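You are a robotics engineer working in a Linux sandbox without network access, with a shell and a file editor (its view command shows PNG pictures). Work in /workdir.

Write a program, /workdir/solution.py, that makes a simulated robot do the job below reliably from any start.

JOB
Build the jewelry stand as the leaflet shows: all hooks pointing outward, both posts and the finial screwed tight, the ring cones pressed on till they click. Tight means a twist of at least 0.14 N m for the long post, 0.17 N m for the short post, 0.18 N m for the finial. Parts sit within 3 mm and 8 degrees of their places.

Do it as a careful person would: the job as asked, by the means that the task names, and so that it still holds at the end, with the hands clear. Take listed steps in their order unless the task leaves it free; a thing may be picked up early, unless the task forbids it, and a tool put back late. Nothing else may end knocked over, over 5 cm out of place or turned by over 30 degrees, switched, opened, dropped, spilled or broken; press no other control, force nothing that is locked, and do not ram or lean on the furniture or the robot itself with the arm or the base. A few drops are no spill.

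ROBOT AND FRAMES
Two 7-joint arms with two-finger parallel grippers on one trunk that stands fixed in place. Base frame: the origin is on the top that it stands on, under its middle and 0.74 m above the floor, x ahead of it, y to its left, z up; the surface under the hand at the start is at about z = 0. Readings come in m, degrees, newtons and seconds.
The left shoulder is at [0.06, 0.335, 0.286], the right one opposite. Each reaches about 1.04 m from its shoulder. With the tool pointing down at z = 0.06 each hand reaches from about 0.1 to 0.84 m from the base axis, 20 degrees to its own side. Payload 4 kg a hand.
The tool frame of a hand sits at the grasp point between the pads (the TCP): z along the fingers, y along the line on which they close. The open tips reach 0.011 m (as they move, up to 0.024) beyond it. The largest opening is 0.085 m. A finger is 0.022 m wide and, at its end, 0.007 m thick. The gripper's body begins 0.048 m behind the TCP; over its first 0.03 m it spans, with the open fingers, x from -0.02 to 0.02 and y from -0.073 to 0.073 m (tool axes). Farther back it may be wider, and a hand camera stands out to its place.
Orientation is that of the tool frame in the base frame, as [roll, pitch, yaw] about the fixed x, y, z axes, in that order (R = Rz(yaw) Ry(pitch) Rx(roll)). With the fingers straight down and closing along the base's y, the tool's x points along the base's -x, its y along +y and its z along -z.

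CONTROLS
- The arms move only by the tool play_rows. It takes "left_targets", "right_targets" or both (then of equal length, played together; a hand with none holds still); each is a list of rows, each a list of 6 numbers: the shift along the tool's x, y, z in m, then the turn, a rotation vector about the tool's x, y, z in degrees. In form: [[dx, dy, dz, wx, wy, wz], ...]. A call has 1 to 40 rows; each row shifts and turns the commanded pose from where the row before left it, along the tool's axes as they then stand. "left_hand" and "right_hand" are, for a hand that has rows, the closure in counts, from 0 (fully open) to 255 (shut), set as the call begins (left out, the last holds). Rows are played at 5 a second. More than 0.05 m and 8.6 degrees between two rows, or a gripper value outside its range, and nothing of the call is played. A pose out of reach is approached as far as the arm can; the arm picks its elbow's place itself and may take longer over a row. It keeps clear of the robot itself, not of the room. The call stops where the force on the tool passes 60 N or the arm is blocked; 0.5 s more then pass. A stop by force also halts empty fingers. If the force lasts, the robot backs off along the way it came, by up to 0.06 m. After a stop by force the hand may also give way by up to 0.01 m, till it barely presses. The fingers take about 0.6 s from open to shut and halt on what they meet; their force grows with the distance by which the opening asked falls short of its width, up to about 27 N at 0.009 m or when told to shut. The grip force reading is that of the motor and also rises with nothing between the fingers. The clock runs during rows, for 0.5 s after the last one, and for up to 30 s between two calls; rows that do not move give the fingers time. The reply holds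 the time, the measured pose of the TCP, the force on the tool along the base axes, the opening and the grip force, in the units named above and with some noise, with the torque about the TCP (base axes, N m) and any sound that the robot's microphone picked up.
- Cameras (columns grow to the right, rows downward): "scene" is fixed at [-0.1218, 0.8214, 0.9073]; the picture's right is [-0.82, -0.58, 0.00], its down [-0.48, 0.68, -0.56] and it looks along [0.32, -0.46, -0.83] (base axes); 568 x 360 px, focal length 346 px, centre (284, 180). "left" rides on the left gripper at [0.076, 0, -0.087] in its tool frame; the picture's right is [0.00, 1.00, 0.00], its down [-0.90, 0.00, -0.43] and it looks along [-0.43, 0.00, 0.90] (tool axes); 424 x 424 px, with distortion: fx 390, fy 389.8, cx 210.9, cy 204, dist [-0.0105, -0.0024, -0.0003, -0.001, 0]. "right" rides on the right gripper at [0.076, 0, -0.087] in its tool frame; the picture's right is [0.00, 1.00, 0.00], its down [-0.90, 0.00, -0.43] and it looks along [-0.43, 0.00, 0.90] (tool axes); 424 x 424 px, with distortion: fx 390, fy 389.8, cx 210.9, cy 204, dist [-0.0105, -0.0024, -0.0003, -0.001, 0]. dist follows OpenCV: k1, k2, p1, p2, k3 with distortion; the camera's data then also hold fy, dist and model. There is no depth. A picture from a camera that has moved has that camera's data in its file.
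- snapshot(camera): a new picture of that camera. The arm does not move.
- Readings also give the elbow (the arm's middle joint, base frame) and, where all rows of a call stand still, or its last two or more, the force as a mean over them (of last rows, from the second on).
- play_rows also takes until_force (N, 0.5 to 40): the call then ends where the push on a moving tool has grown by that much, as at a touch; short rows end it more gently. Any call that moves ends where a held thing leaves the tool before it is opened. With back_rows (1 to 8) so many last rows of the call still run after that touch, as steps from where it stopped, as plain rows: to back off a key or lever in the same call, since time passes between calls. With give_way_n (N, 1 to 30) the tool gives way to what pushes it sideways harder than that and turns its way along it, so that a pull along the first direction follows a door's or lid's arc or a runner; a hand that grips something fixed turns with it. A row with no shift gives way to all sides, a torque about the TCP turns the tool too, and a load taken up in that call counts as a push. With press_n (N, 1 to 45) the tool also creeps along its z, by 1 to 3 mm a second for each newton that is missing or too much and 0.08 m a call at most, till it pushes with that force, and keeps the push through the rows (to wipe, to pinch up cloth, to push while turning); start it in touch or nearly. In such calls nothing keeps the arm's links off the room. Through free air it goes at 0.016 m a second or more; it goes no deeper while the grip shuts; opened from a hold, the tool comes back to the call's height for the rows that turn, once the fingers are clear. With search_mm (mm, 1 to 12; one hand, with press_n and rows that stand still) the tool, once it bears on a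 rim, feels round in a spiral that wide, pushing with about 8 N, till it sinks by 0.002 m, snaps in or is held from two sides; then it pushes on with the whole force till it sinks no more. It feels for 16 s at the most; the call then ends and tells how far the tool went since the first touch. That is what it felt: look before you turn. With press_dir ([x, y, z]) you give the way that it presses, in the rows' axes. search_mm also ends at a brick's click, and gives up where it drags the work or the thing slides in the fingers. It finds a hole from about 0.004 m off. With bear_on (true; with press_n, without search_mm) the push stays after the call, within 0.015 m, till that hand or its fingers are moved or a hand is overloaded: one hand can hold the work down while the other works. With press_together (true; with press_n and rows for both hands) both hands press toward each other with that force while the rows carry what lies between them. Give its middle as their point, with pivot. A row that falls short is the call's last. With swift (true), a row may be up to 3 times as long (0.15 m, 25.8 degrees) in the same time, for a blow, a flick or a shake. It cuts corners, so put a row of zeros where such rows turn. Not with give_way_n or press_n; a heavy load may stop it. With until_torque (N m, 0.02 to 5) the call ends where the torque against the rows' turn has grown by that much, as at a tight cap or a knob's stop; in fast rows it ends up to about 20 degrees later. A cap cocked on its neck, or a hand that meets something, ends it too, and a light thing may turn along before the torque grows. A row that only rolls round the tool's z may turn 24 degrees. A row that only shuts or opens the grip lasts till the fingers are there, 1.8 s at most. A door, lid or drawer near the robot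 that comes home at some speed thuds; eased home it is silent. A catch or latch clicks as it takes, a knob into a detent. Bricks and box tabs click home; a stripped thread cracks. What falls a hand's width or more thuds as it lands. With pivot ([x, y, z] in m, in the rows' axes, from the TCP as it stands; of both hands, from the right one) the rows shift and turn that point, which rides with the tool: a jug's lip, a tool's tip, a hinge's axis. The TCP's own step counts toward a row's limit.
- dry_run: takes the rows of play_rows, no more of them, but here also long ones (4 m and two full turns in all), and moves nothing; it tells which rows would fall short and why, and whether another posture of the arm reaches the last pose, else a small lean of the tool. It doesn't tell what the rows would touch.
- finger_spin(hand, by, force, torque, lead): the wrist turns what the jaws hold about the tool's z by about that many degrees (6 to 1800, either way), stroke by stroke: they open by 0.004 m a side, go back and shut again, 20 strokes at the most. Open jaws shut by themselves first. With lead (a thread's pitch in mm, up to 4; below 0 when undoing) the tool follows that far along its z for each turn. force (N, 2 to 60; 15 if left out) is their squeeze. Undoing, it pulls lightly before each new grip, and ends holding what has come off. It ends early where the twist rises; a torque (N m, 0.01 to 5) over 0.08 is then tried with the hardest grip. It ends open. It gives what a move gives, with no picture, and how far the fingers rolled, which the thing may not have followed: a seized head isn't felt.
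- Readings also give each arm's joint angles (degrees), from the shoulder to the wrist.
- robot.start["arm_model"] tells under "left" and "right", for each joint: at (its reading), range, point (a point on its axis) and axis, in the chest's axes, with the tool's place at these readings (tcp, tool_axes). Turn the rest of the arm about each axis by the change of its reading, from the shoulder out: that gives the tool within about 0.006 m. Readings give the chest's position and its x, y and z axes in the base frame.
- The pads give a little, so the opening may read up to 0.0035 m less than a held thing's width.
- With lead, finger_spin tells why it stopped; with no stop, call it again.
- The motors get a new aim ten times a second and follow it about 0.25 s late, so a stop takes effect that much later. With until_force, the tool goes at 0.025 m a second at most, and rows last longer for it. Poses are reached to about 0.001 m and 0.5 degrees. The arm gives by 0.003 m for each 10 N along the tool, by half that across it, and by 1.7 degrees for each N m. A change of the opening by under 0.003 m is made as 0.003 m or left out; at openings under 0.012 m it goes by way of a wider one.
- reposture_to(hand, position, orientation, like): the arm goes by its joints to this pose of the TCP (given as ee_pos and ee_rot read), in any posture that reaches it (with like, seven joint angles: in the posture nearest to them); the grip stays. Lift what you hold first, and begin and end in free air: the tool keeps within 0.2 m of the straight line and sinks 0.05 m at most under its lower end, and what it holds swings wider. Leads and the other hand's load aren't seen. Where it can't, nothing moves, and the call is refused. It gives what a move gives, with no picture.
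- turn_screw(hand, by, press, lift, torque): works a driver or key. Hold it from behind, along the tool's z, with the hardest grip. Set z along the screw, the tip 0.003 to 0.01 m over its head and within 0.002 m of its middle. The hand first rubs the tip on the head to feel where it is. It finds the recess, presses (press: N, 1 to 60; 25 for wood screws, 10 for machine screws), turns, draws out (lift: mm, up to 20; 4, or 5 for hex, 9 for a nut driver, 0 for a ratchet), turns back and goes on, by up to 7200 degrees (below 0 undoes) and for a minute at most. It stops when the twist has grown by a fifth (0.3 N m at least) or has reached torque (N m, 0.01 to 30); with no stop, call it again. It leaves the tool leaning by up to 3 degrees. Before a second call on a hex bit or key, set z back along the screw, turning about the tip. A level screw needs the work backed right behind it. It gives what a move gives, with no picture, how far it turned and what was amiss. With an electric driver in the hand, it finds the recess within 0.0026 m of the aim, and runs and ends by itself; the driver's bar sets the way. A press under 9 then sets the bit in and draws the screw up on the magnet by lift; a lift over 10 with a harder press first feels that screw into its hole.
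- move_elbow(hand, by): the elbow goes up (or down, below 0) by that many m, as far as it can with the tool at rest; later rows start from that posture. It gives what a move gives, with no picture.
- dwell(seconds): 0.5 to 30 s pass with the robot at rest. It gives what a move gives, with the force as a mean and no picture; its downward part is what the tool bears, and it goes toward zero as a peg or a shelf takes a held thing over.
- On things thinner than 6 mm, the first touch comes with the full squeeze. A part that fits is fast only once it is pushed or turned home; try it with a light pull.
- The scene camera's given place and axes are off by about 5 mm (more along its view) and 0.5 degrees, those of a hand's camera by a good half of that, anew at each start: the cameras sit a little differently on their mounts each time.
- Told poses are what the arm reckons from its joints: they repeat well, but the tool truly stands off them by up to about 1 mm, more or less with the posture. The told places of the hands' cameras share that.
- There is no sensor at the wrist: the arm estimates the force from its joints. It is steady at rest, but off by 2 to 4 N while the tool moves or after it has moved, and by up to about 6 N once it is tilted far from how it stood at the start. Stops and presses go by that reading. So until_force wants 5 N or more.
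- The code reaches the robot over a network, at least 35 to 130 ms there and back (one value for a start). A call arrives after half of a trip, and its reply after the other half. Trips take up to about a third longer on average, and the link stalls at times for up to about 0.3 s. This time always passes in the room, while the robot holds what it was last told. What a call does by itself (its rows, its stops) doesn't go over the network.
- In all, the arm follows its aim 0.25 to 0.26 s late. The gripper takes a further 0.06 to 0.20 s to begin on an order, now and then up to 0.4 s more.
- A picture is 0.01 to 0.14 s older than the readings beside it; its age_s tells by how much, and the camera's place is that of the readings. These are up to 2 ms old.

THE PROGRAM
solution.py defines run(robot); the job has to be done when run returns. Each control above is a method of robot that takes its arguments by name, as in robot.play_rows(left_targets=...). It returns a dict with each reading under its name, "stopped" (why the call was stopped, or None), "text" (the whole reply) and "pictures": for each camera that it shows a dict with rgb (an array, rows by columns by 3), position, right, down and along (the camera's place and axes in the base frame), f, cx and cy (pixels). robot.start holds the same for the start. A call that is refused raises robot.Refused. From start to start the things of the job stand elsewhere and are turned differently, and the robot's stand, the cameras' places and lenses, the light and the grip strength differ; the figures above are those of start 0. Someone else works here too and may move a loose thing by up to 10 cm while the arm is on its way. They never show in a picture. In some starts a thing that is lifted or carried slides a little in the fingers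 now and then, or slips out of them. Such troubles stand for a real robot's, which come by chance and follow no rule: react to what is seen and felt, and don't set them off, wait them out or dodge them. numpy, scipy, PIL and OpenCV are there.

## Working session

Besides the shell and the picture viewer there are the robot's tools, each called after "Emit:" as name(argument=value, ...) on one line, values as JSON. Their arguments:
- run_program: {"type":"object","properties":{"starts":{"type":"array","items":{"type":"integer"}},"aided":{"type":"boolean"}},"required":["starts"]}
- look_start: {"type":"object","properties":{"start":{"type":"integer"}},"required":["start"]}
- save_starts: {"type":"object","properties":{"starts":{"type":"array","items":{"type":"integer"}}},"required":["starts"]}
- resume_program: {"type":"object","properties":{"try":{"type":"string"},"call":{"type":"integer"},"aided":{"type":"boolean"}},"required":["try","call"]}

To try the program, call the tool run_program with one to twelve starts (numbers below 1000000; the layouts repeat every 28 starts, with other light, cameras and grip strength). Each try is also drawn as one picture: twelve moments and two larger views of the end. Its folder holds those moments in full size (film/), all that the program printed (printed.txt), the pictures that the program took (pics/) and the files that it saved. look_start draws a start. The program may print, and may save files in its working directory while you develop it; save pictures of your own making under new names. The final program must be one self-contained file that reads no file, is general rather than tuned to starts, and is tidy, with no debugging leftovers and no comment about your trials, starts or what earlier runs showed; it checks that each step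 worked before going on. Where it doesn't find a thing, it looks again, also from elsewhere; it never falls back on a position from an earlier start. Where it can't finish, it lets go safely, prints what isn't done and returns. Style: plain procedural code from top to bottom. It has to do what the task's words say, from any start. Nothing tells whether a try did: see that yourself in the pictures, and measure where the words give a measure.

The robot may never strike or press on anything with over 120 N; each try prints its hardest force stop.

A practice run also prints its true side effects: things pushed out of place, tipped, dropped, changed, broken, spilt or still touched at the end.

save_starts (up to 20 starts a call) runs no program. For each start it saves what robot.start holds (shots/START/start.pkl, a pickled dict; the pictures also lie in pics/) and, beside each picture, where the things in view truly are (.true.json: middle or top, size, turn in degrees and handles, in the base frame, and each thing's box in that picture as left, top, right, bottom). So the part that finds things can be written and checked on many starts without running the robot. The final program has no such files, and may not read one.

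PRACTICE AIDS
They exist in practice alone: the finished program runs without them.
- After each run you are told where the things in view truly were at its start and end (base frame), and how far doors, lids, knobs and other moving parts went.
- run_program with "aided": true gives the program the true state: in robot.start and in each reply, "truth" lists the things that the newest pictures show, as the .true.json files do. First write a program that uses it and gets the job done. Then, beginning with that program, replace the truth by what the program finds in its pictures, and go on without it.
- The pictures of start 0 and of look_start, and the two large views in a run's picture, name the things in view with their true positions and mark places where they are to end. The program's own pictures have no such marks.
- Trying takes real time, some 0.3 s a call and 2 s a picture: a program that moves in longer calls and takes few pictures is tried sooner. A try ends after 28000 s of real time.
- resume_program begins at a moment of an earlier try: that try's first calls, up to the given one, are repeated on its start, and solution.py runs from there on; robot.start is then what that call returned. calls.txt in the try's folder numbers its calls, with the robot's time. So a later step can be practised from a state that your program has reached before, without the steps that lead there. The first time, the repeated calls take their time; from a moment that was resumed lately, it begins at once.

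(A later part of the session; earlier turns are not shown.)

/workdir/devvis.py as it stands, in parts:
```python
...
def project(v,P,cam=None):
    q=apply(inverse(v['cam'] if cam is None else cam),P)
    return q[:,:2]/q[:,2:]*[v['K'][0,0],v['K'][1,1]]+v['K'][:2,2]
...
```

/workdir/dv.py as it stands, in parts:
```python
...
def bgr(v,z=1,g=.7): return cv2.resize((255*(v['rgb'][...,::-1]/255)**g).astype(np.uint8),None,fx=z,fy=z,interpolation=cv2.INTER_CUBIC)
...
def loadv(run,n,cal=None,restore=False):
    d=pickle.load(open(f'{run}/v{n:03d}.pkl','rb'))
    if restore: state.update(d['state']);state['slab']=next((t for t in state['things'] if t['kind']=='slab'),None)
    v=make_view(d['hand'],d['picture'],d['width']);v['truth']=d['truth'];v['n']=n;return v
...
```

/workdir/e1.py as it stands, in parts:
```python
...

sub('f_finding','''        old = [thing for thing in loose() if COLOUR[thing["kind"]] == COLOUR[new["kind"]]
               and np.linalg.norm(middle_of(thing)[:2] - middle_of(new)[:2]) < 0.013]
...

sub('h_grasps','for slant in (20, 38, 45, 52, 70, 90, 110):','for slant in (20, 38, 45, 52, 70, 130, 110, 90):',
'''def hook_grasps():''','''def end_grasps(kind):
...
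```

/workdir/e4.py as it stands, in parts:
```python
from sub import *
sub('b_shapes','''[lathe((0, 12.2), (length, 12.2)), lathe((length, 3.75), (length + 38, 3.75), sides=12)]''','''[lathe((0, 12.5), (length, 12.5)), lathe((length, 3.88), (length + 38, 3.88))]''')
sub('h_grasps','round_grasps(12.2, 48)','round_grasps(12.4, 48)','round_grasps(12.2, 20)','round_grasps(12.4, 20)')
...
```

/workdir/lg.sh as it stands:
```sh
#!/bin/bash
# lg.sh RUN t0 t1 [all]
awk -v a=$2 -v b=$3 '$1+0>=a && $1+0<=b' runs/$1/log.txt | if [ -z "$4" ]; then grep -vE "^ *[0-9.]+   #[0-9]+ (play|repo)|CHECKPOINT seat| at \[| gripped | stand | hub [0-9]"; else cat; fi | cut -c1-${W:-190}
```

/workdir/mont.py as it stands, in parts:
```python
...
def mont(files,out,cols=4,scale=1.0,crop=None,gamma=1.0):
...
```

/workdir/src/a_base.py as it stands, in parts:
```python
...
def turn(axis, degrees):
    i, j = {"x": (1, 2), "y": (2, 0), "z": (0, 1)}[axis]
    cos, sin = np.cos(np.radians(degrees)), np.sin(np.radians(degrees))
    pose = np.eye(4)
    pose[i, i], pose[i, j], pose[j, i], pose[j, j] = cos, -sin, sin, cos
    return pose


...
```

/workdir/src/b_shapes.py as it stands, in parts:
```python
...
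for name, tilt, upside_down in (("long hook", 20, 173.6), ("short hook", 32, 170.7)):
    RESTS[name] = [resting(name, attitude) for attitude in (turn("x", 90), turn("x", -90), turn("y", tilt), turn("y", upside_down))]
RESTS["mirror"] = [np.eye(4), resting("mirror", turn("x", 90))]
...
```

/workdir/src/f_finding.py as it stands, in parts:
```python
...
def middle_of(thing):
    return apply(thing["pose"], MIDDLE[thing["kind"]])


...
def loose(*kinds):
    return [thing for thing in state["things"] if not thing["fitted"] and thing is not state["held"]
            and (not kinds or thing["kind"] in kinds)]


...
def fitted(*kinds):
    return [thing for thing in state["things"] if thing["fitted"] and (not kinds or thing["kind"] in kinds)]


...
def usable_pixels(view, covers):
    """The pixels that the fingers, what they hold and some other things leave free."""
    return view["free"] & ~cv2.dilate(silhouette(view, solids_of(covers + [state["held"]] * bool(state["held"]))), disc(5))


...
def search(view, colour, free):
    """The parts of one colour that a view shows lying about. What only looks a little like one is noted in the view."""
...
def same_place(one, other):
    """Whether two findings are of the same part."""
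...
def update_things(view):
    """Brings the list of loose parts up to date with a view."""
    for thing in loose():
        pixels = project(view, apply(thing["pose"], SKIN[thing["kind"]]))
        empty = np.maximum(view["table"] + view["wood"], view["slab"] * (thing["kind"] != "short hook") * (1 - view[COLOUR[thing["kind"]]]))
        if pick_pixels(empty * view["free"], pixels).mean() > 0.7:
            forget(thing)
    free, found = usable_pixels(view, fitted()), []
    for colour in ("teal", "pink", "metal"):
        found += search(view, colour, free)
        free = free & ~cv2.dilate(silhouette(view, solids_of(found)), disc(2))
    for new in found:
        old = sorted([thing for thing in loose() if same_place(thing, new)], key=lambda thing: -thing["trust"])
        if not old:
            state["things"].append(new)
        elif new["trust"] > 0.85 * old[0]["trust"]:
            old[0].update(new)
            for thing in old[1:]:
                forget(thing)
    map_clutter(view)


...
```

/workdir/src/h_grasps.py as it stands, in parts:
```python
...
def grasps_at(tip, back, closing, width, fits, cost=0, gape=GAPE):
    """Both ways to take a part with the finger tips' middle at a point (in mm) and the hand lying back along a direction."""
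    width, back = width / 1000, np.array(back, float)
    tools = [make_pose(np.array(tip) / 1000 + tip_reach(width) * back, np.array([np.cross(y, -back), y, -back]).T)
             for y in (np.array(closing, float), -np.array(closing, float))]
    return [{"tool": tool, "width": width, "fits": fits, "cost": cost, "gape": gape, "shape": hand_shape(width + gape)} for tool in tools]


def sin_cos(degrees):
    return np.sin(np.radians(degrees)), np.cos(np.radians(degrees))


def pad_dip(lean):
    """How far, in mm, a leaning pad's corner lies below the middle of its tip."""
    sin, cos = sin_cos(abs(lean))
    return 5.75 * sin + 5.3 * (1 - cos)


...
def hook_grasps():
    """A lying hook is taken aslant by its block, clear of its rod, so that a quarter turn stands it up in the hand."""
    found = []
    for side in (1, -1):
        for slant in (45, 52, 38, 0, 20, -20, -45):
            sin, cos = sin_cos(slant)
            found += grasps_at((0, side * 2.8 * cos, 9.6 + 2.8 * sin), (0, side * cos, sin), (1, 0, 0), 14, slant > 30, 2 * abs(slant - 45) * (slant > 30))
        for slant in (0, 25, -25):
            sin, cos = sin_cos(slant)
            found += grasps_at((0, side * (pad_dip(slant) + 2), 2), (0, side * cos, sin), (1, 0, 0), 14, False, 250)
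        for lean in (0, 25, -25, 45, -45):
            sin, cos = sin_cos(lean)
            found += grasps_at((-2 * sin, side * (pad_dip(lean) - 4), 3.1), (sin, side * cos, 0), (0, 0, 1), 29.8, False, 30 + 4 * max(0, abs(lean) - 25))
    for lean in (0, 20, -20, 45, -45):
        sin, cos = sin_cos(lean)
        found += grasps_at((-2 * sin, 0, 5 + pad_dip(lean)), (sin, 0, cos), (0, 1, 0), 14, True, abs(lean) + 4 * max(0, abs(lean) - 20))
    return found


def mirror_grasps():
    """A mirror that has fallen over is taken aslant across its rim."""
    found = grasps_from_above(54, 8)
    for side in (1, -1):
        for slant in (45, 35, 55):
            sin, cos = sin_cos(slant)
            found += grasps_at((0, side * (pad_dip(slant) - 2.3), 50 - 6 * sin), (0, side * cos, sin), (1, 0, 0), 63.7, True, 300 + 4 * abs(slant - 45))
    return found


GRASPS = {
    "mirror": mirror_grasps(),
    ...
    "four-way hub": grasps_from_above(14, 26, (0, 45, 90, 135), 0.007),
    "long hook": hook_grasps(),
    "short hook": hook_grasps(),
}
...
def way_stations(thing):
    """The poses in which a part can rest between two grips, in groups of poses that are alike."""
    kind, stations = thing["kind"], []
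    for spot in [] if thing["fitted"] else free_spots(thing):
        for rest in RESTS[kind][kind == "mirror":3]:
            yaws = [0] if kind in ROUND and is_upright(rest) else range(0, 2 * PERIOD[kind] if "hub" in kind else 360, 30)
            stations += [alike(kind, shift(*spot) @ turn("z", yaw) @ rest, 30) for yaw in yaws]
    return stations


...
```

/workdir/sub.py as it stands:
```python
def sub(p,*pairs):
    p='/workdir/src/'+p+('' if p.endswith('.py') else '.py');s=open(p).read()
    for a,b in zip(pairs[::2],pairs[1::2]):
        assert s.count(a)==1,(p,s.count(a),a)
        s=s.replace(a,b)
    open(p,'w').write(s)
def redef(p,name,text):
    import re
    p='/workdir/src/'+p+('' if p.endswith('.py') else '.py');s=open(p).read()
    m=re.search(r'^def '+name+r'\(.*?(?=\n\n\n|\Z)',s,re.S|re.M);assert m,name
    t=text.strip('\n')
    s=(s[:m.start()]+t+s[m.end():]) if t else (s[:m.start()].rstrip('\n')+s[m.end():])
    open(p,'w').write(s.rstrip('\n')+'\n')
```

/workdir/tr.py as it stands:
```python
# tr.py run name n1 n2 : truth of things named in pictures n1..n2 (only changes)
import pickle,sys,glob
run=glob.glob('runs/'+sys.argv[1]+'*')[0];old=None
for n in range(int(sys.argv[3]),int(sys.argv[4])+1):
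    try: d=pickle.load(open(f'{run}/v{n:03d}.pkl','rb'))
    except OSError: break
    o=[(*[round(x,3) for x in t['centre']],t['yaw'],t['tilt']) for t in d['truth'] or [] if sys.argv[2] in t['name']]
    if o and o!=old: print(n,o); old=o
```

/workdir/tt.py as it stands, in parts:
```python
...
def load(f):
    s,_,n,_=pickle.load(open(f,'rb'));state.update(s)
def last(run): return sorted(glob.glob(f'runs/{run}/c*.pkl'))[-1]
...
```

View /workdir/tmp/a.png

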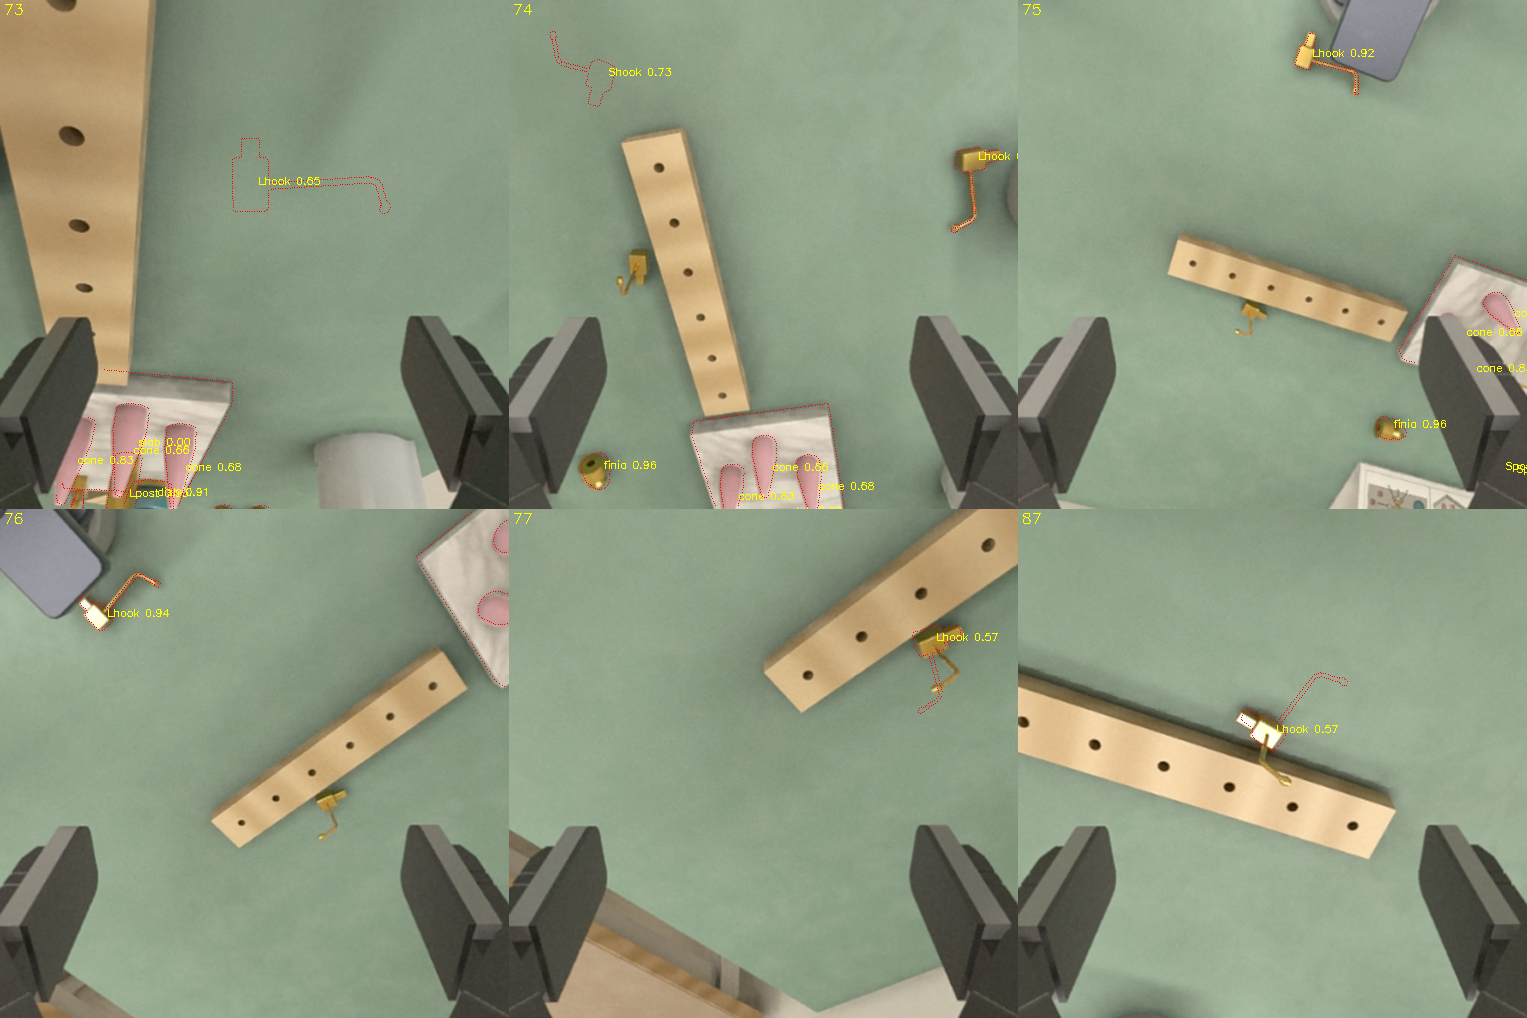

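```bash
cd /workdir && ./lg.sh 027_start20 940 1330 | grep -v "CHECKP" | awk '/picture/{printf "p%s ",$4;next}{print}' | cut -c1-200 | head -60; python tr.py 027_start20 "long" 60 140 | cut -c1-300 | tail -12
```

```text
p75   947.4 spot long hook 0.8385 1.0 [ 0.2576 -0.4377  0.0069]
  957.8   #417 DROP reposture_to ['left_ee_pos: [0.3882, 0.4495, 0.5092]', 'left_gripper_width: 0.0848', 'right_ee_pos: [0.2387, -0.4629, 0.1306]', 'right_gripper_width: 0.0848']
  957.8 TROUBLE the long hook slipped out of the fingers
p76 p77 p78   975.8 PLAN long hook [('r', [10], 0, 8, [0.38, -0.52]), ('r', [10], 0, 17, [0.55, -0.54]), ('r', [2], 0, 44, [0.55, -0.54]), ('r', [2], 0, 125, [0.27, -0.17])]
p79   981.5 spot long hook 0.9097 1.0 [ 0.379  -0.5181  0.0072]
p80   993.0 grip long hook 0.9208 [ 0.0001  0.0001 -0.0003] 0.5605
 1000.7 PLAN long hook [('r', [2], 0, 34, [0.55, -0.54]), ('r', [2], 0, 131, [0.27, -0.17])]
p81  1011.7 spot long hook 0.7995 1.0 [ 0.5491 -0.5403  0.0068]
p82  1028.3 grip long hook 0.813 [ 0.0002 -0.0001  0.0004] 1.3091
p83  1038.8 sits long hook 0.934 0.8016 stuck 0.9296 [ 0.0001 -0.0005  0.001 ] 1.3109
 1038.8 PLAN long hook [('l', [28], 0, 130, [0.15, -0.4]), ('l', [28], 0, 72, [0.49, 0.26]), ('l', [0], 0, 81, [0.49, 0.26]), ('l', [0], 0, 146, [0.3, -0.11])]
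p84  1048.9 spot long hook 0.8134 1.0 [ 0.1543 -0.4034  0.007 ]
 1057.6   #467 DROP play_rows ['left_ee_pos: [0.1642, -0.3924, 0.0773]', 'left_gripper_width: 0.0848', 'right_ee_pos: [0.2346, -0.6322, 0.5099]', 'right_gripper_width: 0.0852']
 1057.6 TROUBLE the long hook slipped out of the fingers
p85 p86 p87  1074.3 PLAN long hook [('l', [28], 0, 130, [0.15, -0.4]), ('l', [28], 0, 72, [0.49, 0.26]), ('l', [0], 0, 81, [0.49, 0.26]), ('l', [0], 0, 146, [0.3, -0.11])]
p88  1084.5 spot long hook 0.6333 1.0 [ 0.1552 -0.4001  0.007 ]
 1093.0 PLAN long hook [('r', [18], 0, 143, [0.16, -0.4]), ('r', [18], 0, 28, [0.44, -0.47]), ('l', [4], 0, 35, [0.44, -0.47]), ('l', [4], 0, 147, [0.3, -0.11])]
p89  1102.4 spot long hook 0.908 1.0 [ 0.1501 -0.4087  0.0072]
p90  1113.6 grip long hook 0.875 [ 0.0002 -0.     -0.0004] 0.8072
 1121.3 PLAN long hook [('l', [4], 0, 97, [0.44, -0.47]), ('l', [4], 0, 151, [0.3, -0.11])]
p91  1133.9 spot long hook 0.8657 1.0 [ 0.4454 -0.4666  0.007 ]
p92  1148.6 grip long hook 0.9103 [ 0.0001 -0.      0.0002] 0.8524
p93  1159.3 sits long hook 0.9091 0.6276 stuck 0.621 [-0.0015 -0.0009  0.0052] 34.0577
p94 p95 p96 p97 p98 p99 p100 p101 p102 p103 p104 p105 p106 p107 p108  1228.9 EXAMINED long hook 0.0316 [ 0.9056  0.4763 -0.3021  0.1177 -0.2976  0.0053]
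p109 p110  1239.3 EXAMINED long hook 0.0844 [ 0.43    0.3125  0.8566 -0.4101  0.2853 -0.0019]
p111 p112  1250.2 EXAMINED long hook 0.4909 [-0.1125  0.3001  0.0219  0.3044 -0.9934  0.0156]
 1250.2 TROUBLE a long hook was missing
p113 p114 p115 p116 p117 p118 p119 p120 p121 p122 p123 p124 p125 p126 p127  1320.8 EXAMINED long hook 0 None
p128 p129  1327.9 EXAMINED long hook 0.3318 [0.2869 0.2999 0.0063 0.2353 0.9579 0.0044]
74 [(0.373, -0.543, 0.007, -93.0, 90), (0.307, -0.215, 0.106, -83.0, 5), (0.36, -0.174, 0.108, -22.0, 0), (0.128, -0.414, 0.007, -143.0, 90), (0.274, -0.458, 0.007, -42.0, 90), (0.353, -0.109, 0.106, 36.0, 4)]
76 [(0.373, -0.543, 0.007, -93.0, 90), (0.307, -0.215, 0.106, -83.0, 5), (0.36, -0.174, 0.108, -22.0, 0), (0.128, -0.414, 0.007, -143.0, 90), (0.224, -0.548, 0.018, -103.0, 168), (0.353, -0.109, 0.106, 36.0, 4)]
80 [(0.544, -0.565, 0.067, -90.0, 90), (0.307, -0.215, 0.106, -83.0, 5), (0.36, -0.174, 0.108, -22.0, 0), (0.128, -0.414, 0.007, -143.0, 90), (0.224, -0.548, 0.018, -103.0, 168), (0.353, -0.109, 0.106, 36.0, 4)]
81 [(0.543, -0.566, 0.005, -90.0, 90), (0.307, -0.215, 0.106, -83.0, 5), (0.36, -0.174, 0.108, -22.0, 0), (0.128, -0.414, 0.007, -143.0, 90), (0.224, -0.548, 0.018, -103.0, 168), (0.353, -0.109, 0.106, 36.0, 4)]
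82 [(0.247, -0.189, 0.165, -144.0, 2), (0.307, -0.215, 0.106, -83.0, 5), (0.36, -0.174, 0.108, -22.0, 0), (0.128, -0.414, 0.007, -143.0, 90), (0.224, -0.548, 0.018, -103.0, 168), (0.353, -0.109, 0.106, 36.0, 4)]
83 [(0.246, -0.187, 0.108, -144.0, 0), (0.307, -0.215, 0.106, -84.0, 4), (0.36, -0.175, 0.108, -23.0, 0), (0.128, -0.414, 0.007, -143.0, 90), (0.224, -0.548, 0.018, -103.0, 168), (0.353, -0.11, 0.106, 35.0, 4)]
85 [(0.246, -0.187, 0.108, -144.0, 0), (0.307, -0.215, 0.106, -84.0, 4), (0.36, -0.175, 0.108, -23.0, 0), (0.128, -0.413, 0.005, -143.0, 90), (0.224, -0.548, 0.018, -103.0, 168), (0.353, -0.11, 0.106, 35.0, 4)]
89 [(0.246, -0.187, 0.108, -144.0, 0), (0.307, -0.215, 0.106, -84.0, 4), (0.36, -0.175, 0.108, -23.0, 0), (0.125, -0.415, 0.007, -153.0, 90), (0.224, -0.548, 0.018, -103.0, 168), (0.353, -0.11, 0.106, 35.0, 4)]
90 [(0.246, -0.187, 0.108, -144.0, 0), (0.307, -0.215, 0.106, -84.0, 4), (0.36, -0.175, 0.108, -23.0, 0), (0.42, -0.475, 0.067, -150.0, 90), (0.224, -0.548, 0.018, -103.0, 168), (0.353, -0.11, 0.106, 35.0, 4)]
91 [(0.246, -0.187, 0.108, -144.0, 0), (0.307, -0.215, 0.106, -84.0, 4), (0.36, -0.175, 0.108, -23.0, 0), (0.42, -0.475, 0.007, -151.0, 90), (0.224, -0.548, 0.018, -103.0, 168), (0.353, -0.11, 0.106, 35.0, 4)]
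92 [(0.246, -0.187, 0.108, -144.0, 0), (0.307, -0.215, 0.106, -84.0, 4), (0.36, -0.175, 0.108, -23.0, 0), (0.293, -0.083, 0.167, 96.0, 0), (0.224, -0.548, 0.018, -103.0, 168), (0.353, -0.11, 0.106, 35.0, 4)]
93 [(0.246, -0.187, 0.108, -145.0, 0), (0.306, -0.215, 0.106, -84.0, 5), (0.36, -0.175, 0.108, -23.0, 0), (0.292, -0.084, 0.108, 97.0, 0), (0.224, -0.548, 0.018, -103.0, 168), (0.354, -0.11, 0.106, 34.0, 4)]
```

```bash
cd /workdir && cat > t50.py <<'EOF'
# t50.py run x y z n1 n2 : crops of a spot in those pictures that show it
exec(open('tt.py').read())
run='runs/'+sys.argv[1];spot=np.array([[float(a) for a in sys.argv[2:5]]]);ims=[]
for n in range(int(sys.argv[5]),int(sys.argv[6])+1):
    try: v=loadv(run,n,restore=True)
    except OSError: break
    p=project(v,spot)[0].round().astype(int)
    if p.min()>10 and p.max()<414:
        im=cv2.getRectSubPix(bgr(v,1),(120,120),(float(p[0]),float(p[1])));im=cv2.resize(im,None,fx=2,fy=2,interpolation=cv2.INTER_CUBIC)
        cv2.putText(im,str(n),(3,14),0,0.5,(0,255,255),1);ims.append(im)
        if len(ims)>=int(os.environ.get('M',10)): break
mont(ims,'tmp/a.png',cols=5)
EOF
python t50.py 027_start20 0.224 -0.548 0.01 76 140; python tr.py 027_start20 "long" 94 400 | cut -c1-300 | tail -5; ./lg.sh 027_start20 1330 9000 | grep -v "CHECKP\|picture\|EXAMINED\|missing" | head
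```

```text
94 [(0.246, -0.187, 0.108, -145.0, 0), (0.306, -0.215, 0.106, -84.0, 5), (0.36, -0.175, 0.108, -23.0, 0), (0.292, -0.084, 0.108, 97.0, 0), (0.224, -0.548, 0.018, -103.0, 168), (0.354, -0.11, 0.106, 34.0, 4)]
 1690.6 PLAN long hook [('r', [61], 0, 380, [0.34, -0.41]), ('r', [61], 0, 81, [0.26, -0.13])]
 1694.7 spot long hook 0.3586 0.9816 [ 0.3435 -0.4152  0.019 ]
 1702.0 TROUBLE the long hook does not look as expected
 3210.5 GAVE UP no way was found to fit the long hook
 3214.8 sits long hook 0.8632 0.6797 stuck 0.956 [ 0.0001 -0.0002  0.0026] 2.53
 3214.8 sits long hook 0.8889 0.6212 stuck 0.9213 [-0.0003 -0.0005  0.0014] 4.0128
 3214.8 sits long hook 0.9174 0.7778 stuck 0.8839 [-0.0007  0.      0.0017] 2.1679
 3214.8 sits long hook 0.8333 0.8058 stuck 0.8211 [-0.0001 -0.      0.0027] 1.0336
 3214.8 sits long hook 0.8713 0.7034 stuck 0.8922 [-0.0007 -0.0012  0.0027] 2.1367
 3214.8 ALIGN -3.6099
```

View /workdir/tmp/a.png

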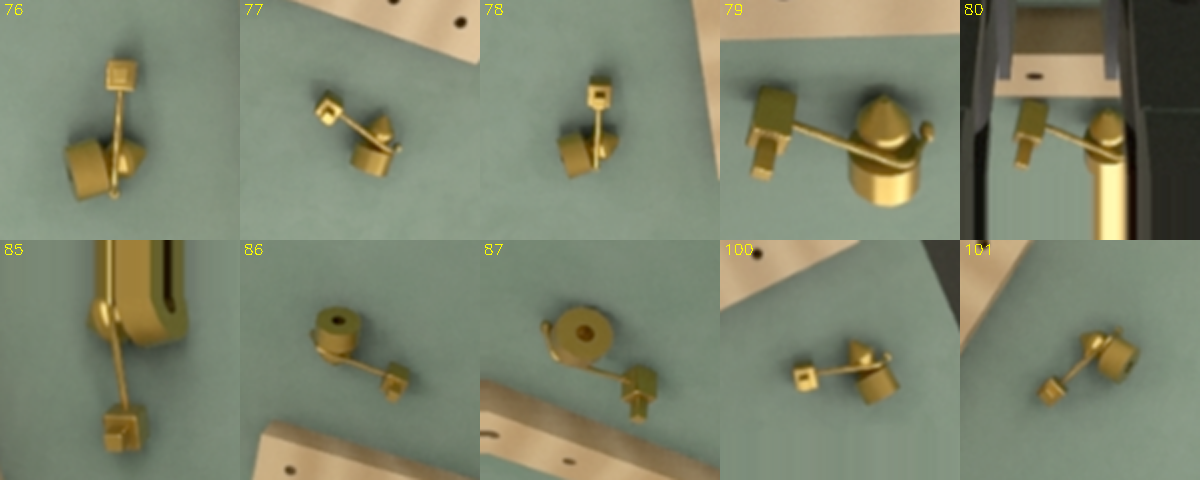

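```bash
cd /workdir && cat > t51.py <<'EOF'
exec(open('tt.py').read())
run='runs/'+sys.argv[1]
load(last(sys.argv[1]))
_judge=judge
def judge(view,kind,pose,free,evidence):
    r=_judge(view,kind,pose,free,evidence)
    if os.environ.get('J') and np.linalg.norm(middle_of(r)[:2]-eval(os.environ['J']))<0.06: print('   ',kind,middle_of(r).round(3),r['pose'][2,:3].round(1),'m %.2f shown %.2f gain %.0f green %.2f'%(r['match'],r['shown'],r['gain'],r['green']))
    return r
for n in sys.argv[2:]:
    v=loadv(run,int(n),restore=True)
    f=search(v,'metal',usable_pixels(v,fitted()))
    print(n,[(t['kind'],middle_of(t).round(3).tolist(),t['pose'][2,:3].round(1).tolist(),round(float(t['match']),2)) for t in f],'ODD',[(round(float(m),2),k,s.round(2).tolist()) for m,k,s in v['oddities'] if 'hook' in k])
EOF
J="[0.224,-0.548]" python t51.py 027_start20 76 77 78
```

```text
    short post [ 0.214 -0.561  0.012] [-1. -0. -0.] m 0.25 shown 1.00 gain 651 green 0.80
    finial [ 0.205 -0.568  0.013] [-1.  0. -0.] m 0.76 shown 1.00 gain 653 green 0.86
    finial [ 0.205 -0.568  0.013] [-1. -0. -0.] m 0.77 shown 1.00 gain 654 green 0.86
    short post [ 0.213 -0.561  0.012] [-1.  0. -0.] m 0.27 shown 1.00 gain 616 green 0.79
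    long post [ 0.214 -0.551  0.035] [-0. -0.  1.] m 0.30 shown 1.00 gain 528 green 0.77
    long post [ 0.219 -0.555  0.012] [-1. -0. -0.] m 0.14 shown 1.00 gain 554 green 0.90
    long post [ 0.222 -0.55   0.012] [-1. -0. -0.] m 0.13 shown 1.00 gain 549 green 0.90
    short post [ 0.211 -0.565  0.02 ] [ 0. -0.  1.] m 0.35 shown 1.00 gain 516 green 0.75
    long hook [ 0.23  -0.523  0.022] [-0.1 -0.  -1. ] m 0.81 shown 0.68 gain 244 green 0.63
    short hook [ 0.228 -0.528  0.022] [-0.2  0.  -1. ] m 0.28 shown 0.79 gain 240 green 0.71
    long hook [ 0.228 -0.528  0.021] [-0.3 -0.   0.9] m 0.55 shown 0.70 gain 263 green 0.68
    short hook [ 0.228 -0.529  0.019] [-0.5 -0.   0.8] m 0.24 shown 0.76 gain 233 green 0.66
    mirror [ 0.227 -0.539  0.05 ] [ 0. -0.  1.] m 0.37 shown 0.71 gain 227 green 0.67
    short hook [ 0.226 -0.528  0.007] [ 0. -1. -0.] m 0.19 shown 0.80 gain 196 green 0.81
    short hook [ 0.23  -0.529  0.007] [0. 1. 0.] m 0.24 shown 0.77 gain 210 green 0.75
    mirror [ 0.227 -0.539  0.05 ] [-0. -0.  1.] m 0.37 shown 0.71 gain 225 green 0.67
76 [('long hook', [0.146, -0.399, 0.007], [0.0, 1.0, 0.0], 0.9), ('long hook', [0.37, -0.521, 0.007], [-0.0, 1.0, -0.0], 0.95), ('finial', [0.205, -0.568, 0.013], [-1.0, -0.0, -0.0], 0.77), ('long hook', [0.23, -0.523, 0.022], [-0.1, -0.0, -1.0], 0.81)] ODD []
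    short post [ 0.211 -0.56   0.012] [-1. -0. -0.] m 0.25 shown 1.00 gain 362 green 0.78
    long post [ 0.216 -0.553  0.012] [-1.  0. -0.] m 0.23 shown 1.00 gain 363 green 0.89
    long post [ 0.216 -0.553  0.012] [-1. -0.  0.] m 0.19 shown 1.00 gain 365 green 0.90
    finial [ 0.204 -0.566  0.013] [-1.  0. -0.] m 0.74 shown 1.00 gain 354 green 0.84
    mirror [ 0.231 -0.534  0.05 ] [0. 0. 1.] m 0.36 shown 1.00 gain 358 green 0.81
    finial [ 0.204 -0.566  0.013] [-1.  0. -0.] m 0.77 shown 1.00 gain 360 green 0.86
    short post [ 0.207 -0.556  0.013] [-1.  0. -0.] m 0.35 shown 1.00 gain 325 green 0.78
    short post [ 0.215 -0.56   0.02 ] [ 0. -0.  1.] m 0.27 shown 1.00 gain 325 green 0.84
    long hook [ 0.23  -0.523  0.022] [-0.1 -0.  -1. ] m 0.72 shown 0.66 gain 162 green 0.63
    long hook [ 0.23  -0.523  0.021] [-0.3  0.   0.9] m 0.68 shown 0.62 gain 151 green 0.62
    finial [ 0.225 -0.528  0.013] [-1. -0. -0.] m 0.30 shown 0.87 gain 141 green 0.79
    finial [ 0.228 -0.529  0.013] [-1.  0. -0.] m 0.38 shown 0.86 gain 144 green 0.76
    long hook [ 0.229 -0.524  0.021] [-0.3  0.   0.9] m 0.59 shown 0.63 gain 154 green 0.63
    short hook [ 0.23  -0.523  0.022] [-0.2 -0.  -1. ] m 0.29 shown 0.90 gain 161 green 0.74
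    short hook [ 0.23  -0.523  0.022] [-0.2 -0.  -1. ] m 0.27 shown 0.84 gain 161 green 0.73
    long hook [ 0.224 -0.527  0.007] [0. 1. 0.] m 0.68 shown 0.60 gain 148 green 0.63
77 [('long hook', [0.368, -0.52, 0.007], [0.0, 1.0, 0.0], 0.91), ('finial', [0.204, -0.566, 0.013], [-1.0, 0.0, -0.0], 0.77), ('long hook', [0.23, -0.523, 0.022], [-0.1, -0.0, -1.0], 0.72), ('long hook', [0.144, -0.397, 0.007], [0.0, 1.0, 0.0], 0.88)] ODD []
    mirror [ 0.222 -0.526  0.05 ] [-0. -0.  1.] m 0.36 shown 1.00 gain 412 green 0.80
    long post [ 0.218 -0.554  0.012] [-1. -0. -0.] m 0.19 shown 1.00 gain 400 green 0.92
    short post [ 0.214 -0.557  0.012] [-1. -0. -0.] m 0.28 shown 1.00 gain 393 green 0.82
    mirror [ 0.222 -0.526  0.05 ] [-0. -0.  1.] m 0.35 shown 1.00 gain 410 green 0.80
    long post [ 0.219 -0.531  0.035] [ 0. -0.  1.] m 0.23 shown 1.00 gain 378 green 0.89
    long post [ 0.222 -0.548  0.012] [-1.  0. -0.] m 0.18 shown 1.00 gain 370 green 0.92
    finial [ 0.206 -0.568  0.013] [-1.  0. -0.] m 0.70 shown 1.00 gain 383 green 0.88
    short post [ 0.212 -0.558  0.012] [-1.  0. -0.] m 0.30 shown 1.00 gain 383 green 0.81
    short hook [ 0.229 -0.521  0.022] [-0.2 -0.  -1. ] m 0.30 shown 0.76 gain 185 green 0.76
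    long hook [ 0.229 -0.521  0.022] [-0.1 -0.  -1. ] m 0.70 shown 0.55 gain 181 green 0.64
    long hook [ 0.229 -0.521  0.022] [-0.1 -0.  -1. ] m 0.71 shown 0.56 gain 180 green 0.66
    short hook [ 0.229 -0.521  0.022] [-0.2  0.  -1. ] m 0.29 shown 0.78 gain 185 green 0.76
    long hook [ 0.229 -0.522  0.021] [-0.3  0.   0.9] m 0.65 shown 0.61 gain 162 green 0.68
    short hook [ 0.229 -0.521  0.019] [-0.5  0.   0.8] m 0.26 shown 0.82 gain 144 green 0.72
    long hook [ 0.229 -0.523  0.021] [-0.3  0.   0.9] m 0.64 shown 0.61 gain 163 green 0.68
    mirror [ 0.223 -0.527  0.05 ] [ 0. -0.  1.] m 0.41 shown 0.73 gain 148 green 0.76
78 [('long hook', [0.146, -0.399, 0.007], [0.0, 1.0, 0.0], 0.85), ('long hook', [0.37, -0.521, 0.007], [0.0, 1.0, 0.0], 0.87), ('finial', [0.206, -0.568, 0.013], [-1.0, 0.0, -0.0], 0.7), ('long hook', [0.229, -0.521, 0.022], [-0.1, -0.0, -1.0], 0.7)] ODD []
```

```bash
cd /workdir && cat > e8.py <<'EOF'
from sub import *
sub('b_shapes','''(turn("x", 90), turn("x", -90), turn("y", tilt), turn("y", upside_down))''','''(turn("x", 90), turn("x", -90), turn("y", tilt), turn("y", -90), turn("y", upside_down))''')
sub('h_grasps','''RESTS[kind][kind == "mirror":3]''','''RESTS[kind][kind == "mirror":4]''',
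'''14, True, abs(lean) + 4 * max(0, abs(lean) - 20))
    return found
''','''14, True, abs(lean) + 4 * max(0, abs(lean) - 20))
    return found


def toppled_hook_grasps():
    """A hook may also lie on the back of its block, with its rod in the air."""
    found = []
    for lean in (45, 35, 20, 0, -20, -45):
        sin, cos = sin_cos(lean)
        found += grasps_at((pad_dip(lean) - 4.5, 0, 9 - 4 * sin), (cos, 0, sin), (0, 1, 0), 14, lean > 30, 350 - lean)
    for side in (1, -1):
        sin, cos = sin_cos(45)
        found += grasps_at((1.3, 1.3 * side, 3.1), (cos, side * sin, 0), (0, 0, 1), 29.8, False, 300)
    return found
''',
'''    "long hook": hook_grasps(),
    "short hook": hook_grasps(),''','''    "long hook": hook_grasps() + toppled_hook_grasps(),
    "short hook": hook_grasps() + toppled_hook_grasps(),''')
sub('f_finding','''        old = sorted([thing for thing in loose() if same_place(thing, new)], key=lambda thing: -thing["trust"])
''','''        beside = [other["kind"] for other in found if other["kind"] != new["kind"] and same_place(other, new)]
        old = sorted([thing for thing in loose() if thing["kind"] not in beside and same_place(thing, new)], key=lambda thing: -thing["trust"])
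''')
EOF
python e8.py; grep -n "60 N\|blocked\|overload\|passed" runs/027_start19/log.txt | cut -c1-330; grep -c . runs/027_start19/log.txt; grep -l "60 N\|passed" runs/02[4-7]*/log.txt
```

```text
525:  793.3   #325 repost r  [0.2502, 0.0154, 0.2267] F [-8.4, 10.3, -5.2] w 0.014 55.0 ['stops so far: 1, the hardest at 84 N', 'stopped (right hand): the force on the tool passed its limit at 84 N (the readings are from after the stop); the commanded pose is now the measured one']
526:  793.3 travel the right arm did not arrive: stopped (right hand): the force on the tool passed its limit at 84 N (the readings are from after the stop); the commanded pose is now the measured one
528:  799.6   #326 repost r  [0.3533, 0.0219, 0.282] F [4.6, 12.3, -2.6] w 0.014 15.0 ['stops so far: 2, the hardest at 84 N', 'stopped (right hand): the force on the tool passed its limit at 79 N (the readings are from after the stop); the commanded pose is now the measured one']
529:  799.6 travel the right arm did not arrive: stopped (right hand): the force on the tool passed its limit at 79 N (the readings are from after the stop); the commanded pose is now the measured one
530:  802.8   #327 repost r  [0.4437, -0.0656, 0.2967] F [-24.4, 19.6, 4.2] w 0.014 20.0 ['stops so far: 3, the hardest at 84 N', 'stopped (right hand): the force on the tool passed its limit at 72 N (the readings are from after the stop); the commanded pose is now the measured one']
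531:  802.8 travel the right arm did not arrive: stopped (right hand): the force on the tool passed its limit at 72 N (the readings are from after the stop); the commanded pose is now the measured one
537:  809.3   #328 repost r  [0.5586, -0.1583, 0.3096] F [18.3, -17.6, -20.0] w 0.014 19.0 ['stops so far: 4, the hardest at 84 N', 'stopped (right hand): the force on the tool passed its limit at 74 N (the readings are from after the stop); the commanded pose is now the measured one']
538:  809.3 travel the right arm did not arrive: stopped (right hand): the force on the tool passed its limit at 74 N (the readings are from after the stop); the commanded pose is now the measured one
1390
runs/027_start19/log.txt
```

```bash
cd /workdir && W=260 ./lg.sh 027_start19 740 850 all | cut -c1-260 | sed 's/stopped (right hand): the force.*//'; sed -n 324,334p runs/027_start19/calls.txt | cut -c1-300
```

```text
  741.3   #299 play_r r  [0.4075, 0.0981, 0.0996] F [0.8, 0.2, -3.8] w 0.0252  
  741.3 TROUBLE there was no way to fit a six-way hub
  741.3 CHECKPOINT six-way hub 299
  742.9   #300 repost r  [0.3679, 0.0985, 0.1717] F [1.1, 0.6, -2.1] w 0.0252 0.0 
  744.5   #301 repost r  [0.3269, 0.1002, 0.1932] F [1.7, 0.3, -2.4] w 0.0252 1.0 
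  746.0   #302 repost r  [0.2869, 0.1015, 0.2147] F [1.4, 0.6, -3.6] w 0.0252 1.0 
  747.5   #303 repost r  [0.2452, 0.1032, 0.1854] F [1.1, 1.4, -1.8] w 0.0252 1.0 
  747.5   #304 picture 53 right
  747.5 stand 0.6868 0.2375 [0.0003 0.0013 0.    ] 0.1703
  747.5 grip six-way hub 0.962 [-0.0002 -0.     -0.0002] 0.1707
  747.5 CHECKPOINT seat 304
  748.7   #305 play_r r  [0.2467, 0.104, 0.1792] F [1.1, 1.3, -1.6] w 0.0252  
  750.0   #306 play_r r {'uforce': 8} [0.2457, 0.1043, 0.1678] F [1.1, 0.6, -2.1] w 0.0248  
  751.8   #307 play_r r {'uforce': 7} [0.2464, 0.1047, 0.1652] F [2.4, 0.6, -1.4] w 0.024  ['stopped in row 6 (right hand): FORCE; ']
  751.8 at [0.0005 0.0003 0.0391]
  751.8 at [0.0005 0.0003 0.0391]
  758.8   #308 play_r r {'press_n': 8, 'search_mm': 3} [0.2437, 0.102, 0.1504] F [1.8, 0.6, -3.3] w 0.024  ['the right tool went since the first touch: [-0.0028, -0.0031, -0.0148]', 'stopped in row 10 (right hand): it sank and bears again, or is held from two 
  758.8 at [-0.0017 -0.0019  0.0242]
  758.8 at [-0.0017 -0.0019  0.0242]
  762.9   #309 play_r r {'press_n': 8, 'search_mm': 3} [0.2441, 0.1028, 0.1276] F [1.9, 1.0, -0.7] w 0.024  ['the right tool went since the first touch: [0.0005, 0.0006, -0.0229]', 'stopped in row 10 (right hand): it sank and bears again, or is held from two s
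  762.9 at [-0.0015 -0.0012  0.0014]
  762.9 at [-0.0015 -0.0012  0.0014]
  764.0   #310 play_r r {'hand': 159} [0.2441, 0.1029, 0.1278] F [1.4, 1.4, 1.0] w 0.0316  
  765.8   #311 play_r r  [0.2444, 0.1028, 0.1881] F [0.5, 2.4, -1.2] w 0.0316  
  767.2   #312 play_r r {'hand': 0} [0.2445, 0.1028, 0.1877] F [0.7, 2.3, -1.1] w 0.0848  
  767.2   #313 picture 54 right
  767.2 hub 0.9054 1.0 [-0.0018 -0.0011  0.0003] -7.5222
  767.2 stand 0.8847 0.2686 [-0.0001 -0.0001  0.0002] -0.0382
  767.2 hub 0.9038 1.0 [-0.0001  0.      0.0002] 0.0336
  767.2 sits six-way hub 0.9198 0.8309 stuck 0.9273 [0.0005 0.0001 0.0011] 1.035
  767.2 CHECKPOINT long hook 313
  767.2 PLAN long hook [('r', [5], 0, 16, [0.32, -0.13]), ('r', [5], 0, 134, [0.2, 0.09])]
  772.0   #314 repost r  [0.3381, -0.145, 0.0873] F [1.1, 1.4, -0.1] w 0.0848 0.0 
  772.0   #315 picture 55 right
  772.0 spot long hook 0.8924 1.0 [ 0.3178 -0.1283  0.0072]
  775.2   #316 play_r r {'hand': 183} [0.339, -0.1423, 0.0586] F [1.7, 2.0, 0.6] w 0.024  
  777.4   #317 play_r r {'uforce': 10} [0.3388, -0.1433, 0.0274] F [2.3, 1.7, 1.1] w 0.024  
  778.6   #318 play_r r {'hand': 255} [0.3388, -0.1435, 0.0275] F [2.4, 2.0, 1.5] w 0.014  
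  778.6 gripped 0.014 0.014 [ 0.0004 -0.      0.0006]
  780.3   #319 play_r r  [0.3386, -0.1438, 0.0881] F [2.6, 1.5, -0.3] w 0.014  
  780.3 CHECKPOINT long hook 319
  782.9   #320 repost r  [0.3063, -0.0921, 0.1626] F [-0.3, 1.1, -1.6] w 0.014 1.0 
  785.4   #321 repost r  [0.2748, -0.0391, 0.1878] F [1.0, 0.1, -0.5] w 0.014 4.0 
  785.4   REFUSED reposture_to [0.243 0.014 0.212] [ 62.   1.  -0. 143.  -6.  -4.  13.] from [ 65.   9.  -4. 127.  33.  35. -67.] reposture_to was refused: it found no way there; nothing moved
  788.3   #322 repost r  [0.2288, -0.0045, 0.1816] F [1.3, -1.5, -1.4] w 0.014 7.0 
  788.3   REFUSED reposture_to [0.243 0.014 0.212] [ 62.   1.  -0. 143.  -6.  -4.  13.] from [ 57.   6.  -9. 135.  16.  16. -28.] reposture_to was refused: it found no way there; nothing moved
  790.1   #323 repost r  [0.2275, 0.0105, 0.1939] F [-1.0, -1.0, -1.2] w 0.014 11.0 
  792.1   #324 repost r  [0.245, 0.0126, 0.2123] F [5.7, -2.3, -0.6] w 0.014 9.0 
  792.1   REFUSED reposture_to [0.211 0.066 0.187] [ 35.  25.  -0. 132.  96. -51. -30.] from [ 60.   1.  -2. 143.   3.  -4.   5.] reposture_to was refused: it found no way there; nothing moved
  793.3   #325 repost r  [0.2502, 0.0154, 0.2267] F [-8.4, 10.3, -5.2] w 0.014 55.0 ['stops so far: 1, the hardest at 84 N', '
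  793.3 travel the right arm did not arrive: 
  793.3   REFUSED reposture_to [0.305 0.089 0.238] [ 48.  12.   0. 137.  46. -26.  -8.] from [ 61.  -0.   0. 142.  -5.  -2.  14.] reposture_to was refused: it found no way there; nothing moved
  799.6   #326 repost r  [0.3533, 0.0219, 0.282] F [4.6, 12.3, -2.6] w 0.014 15.0 ['stops so far: 2, the hardest at 84 N', '
  799.6 travel the right arm did not arrive: 
  802.8   #327 repost r  [0.4437, -0.0656, 0.2967] F [-24.4, 19.6, 4.2] w 0.014 20.0 ['stops so far: 3, the hardest at 84 N', '
  802.8 travel the right arm did not arrive: 
  802.8 TROUBLE the right arm finds no clear way
  802.8 CHECKPOINT long hook 327
  802.8   REFUSED reposture_to [0.255 0.058 0.187] [ 39.  48.  -0.  79. -35.  94. 144.] from [ 42.  -1.   8. 131.   1.   1.   6.] reposture_to was refused: it found no way there; nothing moved
  802.8   REFUSED reposture_to [ 0.373 -0.013  0.172] [ 41.  24.   4. 105. -17.  48.  75.] from [ 42.  -1.   8. 131.   1.   1.   6.] reposture_to was refused: it found no way there; nothing moved
  802.8   REFUSED reposture_to [ 0.426 -0.047  0.221] [ 42.  12.   6. 118.  -8.  24.  41.] from [ 42.  -1.   8. 131.   1.   1.   6.] reposture_to was refused: it found no way there; nothing moved
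  809.3   #328 repost r  [0.5586, -0.1583, 0.3096] F [18.3, -17.6, -20.0] w 0.014 19.0 ['stops so far: 4, the hardest at 84 N', '
  809.3 travel the right arm did not arrive: 
  809.3   REFUSED reposture_to [0.46  0.023 0.264] [38. 27. -0. 80. -6. 66. 61.] from [ 44.   6.  26. 124.   0.   0.  11.] reposture_to was refused: it found no way there; nothing moved
  812.3   #329 repost r  [0.5332, -0.0598, 0.2712] F [-0.4, -1.9, -1.8] w 0.014 2.0 ['stops so far: 4, the hardest at 84 N']
  814.8   #330 repost r  [0.46, 0.023, 0.2633] F [-0.3, 0.6, -1.0] w 0.014 2.0 ['stops so far: 4, the hardest at 84 N']
  820.0   #331 repost r  [0.2545, 0.0583, 0.187] F [4.0, 3.6, 1.9] w 0.014 4.0 ['stops so far: 4, the hardest at 84 N']
  820.0   #332 picture 56 right
  820.0 hub 0.9275 0.3433 [ 0.0002 -0.0004  0.    ] 0.0822
  820.0 stand 0.848 0.155 [ 0.0002 -0.      0.0003] 0.1893
  820.0 hub 0.9275 0.3433 [-0.     -0.      0.0001] -0.1852
  820.0 grip long hook 0.8473 [-0.0001 -0.     -0.    ] 1.6541
  820.0 CHECKPOINT seat 332
  821.5   #333 play_r r  [0.2556, 0.0579, 0.1508] F [2.5, 1.4, 1.9] w 0.014  ['stops so far: 4, the hardest at 84 N']
  822.7   #334 play_r r {'uforce': 8} [0.2555, 0.0579, 0.1428] F [2.4, 1.9, 2.0] w 0.014  ['stops so far: 4, the hardest at 84 N']
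  826.3   #335 play_r r {'uforce': 7} [0.2556, 0.0576, 0.1258] F [2.2, 1.2, 2.7] w 0.014  ['stops so far: 4, the hardest at 84 N', 'stopped in row 13 (right hand): FORCE; ']
  826.3 at [ 0.0002 -0.0001 -0.0005]
  826.3 at [ 0.0002 -0.0001 -0.0005]
  827.3   #336 play_r r {'hand': 183} [0.2556, 0.0576, 0.1257] F [2.2, 1.3, 1.8] w 0.0236  ['stops so far: 4, the hardest at 84 N']
  829.0   #337 play_r r  [0.2562, 0.0578, 0.1865] F [2.5, 0.9, 1.3] w 0.0236  ['stops so far: 4, the hardest at 84 N']
  830.4   #338 play_r r {'hand': 0} [0.2562, 0.0578, 0.1863] F [2.2, 0.8, 1.0] w 0.0852  ['stops so far: 4, the hardest at 84 N']
  830.4   #339 picture 57 right
  830.4 hub 0.789 0.9153 [0.0003 0.0002 0.0001] -0.1837
  830.4 stand 0.7335 0.35 [0.     0.     0.0003] -0.0696
  830.4 hub 0.7847 0.9153 [-0.     -0.      0.0001] 0.0671
  830.4 sits long hook 0.8776 0.7143 stuck 0.9021 [-0.0001 -0.0007  0.0019] 3.1492
  830.4 CHECKPOINT long hook 339
  830.4 PLAN long hook [('r', [1], 0, 10, [0.32, -0.35]), ('r', [1], 0, 176, [0.21, 0.12])]
  840.6   #340 repost r  [0.3329, -0.3754, 0.086] F [1.6, 1.7, -0.1] w 0.0852 1.0 ['stops so far: 4, the hardest at 84 N']
  840.6   #341 picture 58 right
  840.6 spot long hook 0.909 1.0 [ 0.3193 -0.3511  0.0073]
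  844.4   #342 play_r r {'hand': 183} [0.3328, -0.3757, 0.0562] F [-0.2, -0.1, 1.5] w 0.0236  ['stops so far: 4, the hardest at 84 N']
  846.6   #343 play_r r {'uforce': 10} [0.333, -0.3763, 0.026] F [1.3, 0.3, 0.0] w 0.0236  ['stops so far: 4, the hardest at 84 N']
  847.5   #344 play_r r {'hand': 255} [0.3332, -0.3764, 0.0262] F [1.3, 0.0, 0.4] w 0.014  ['stops so far: 4, the hardest at 84 N']
  847.5 gripped 0.014 0.014 [ 0.0003  0.0002 -0.0004]
  849.3   #345 play_r r  [0.3328, -0.3763, 0.0868] F [1.2, -0.2, -0.5] w 0.014  ['stops so far: 4, the hardest at 84 N']
  849.3 CHECKPOINT long hook 345
324 792.1 s reposture_to
325 793.3 s reposture_to
326 799.6 s reposture_to
327 802.8 s reposture_to
328 809.3 s reposture_to
329 812.3 s reposture_to
330 814.8 s reposture_to
331 820.0 s reposture_to
332 820.1 s snapshot
333 821.5 s play_rows
334 822.7 s play_rows
```

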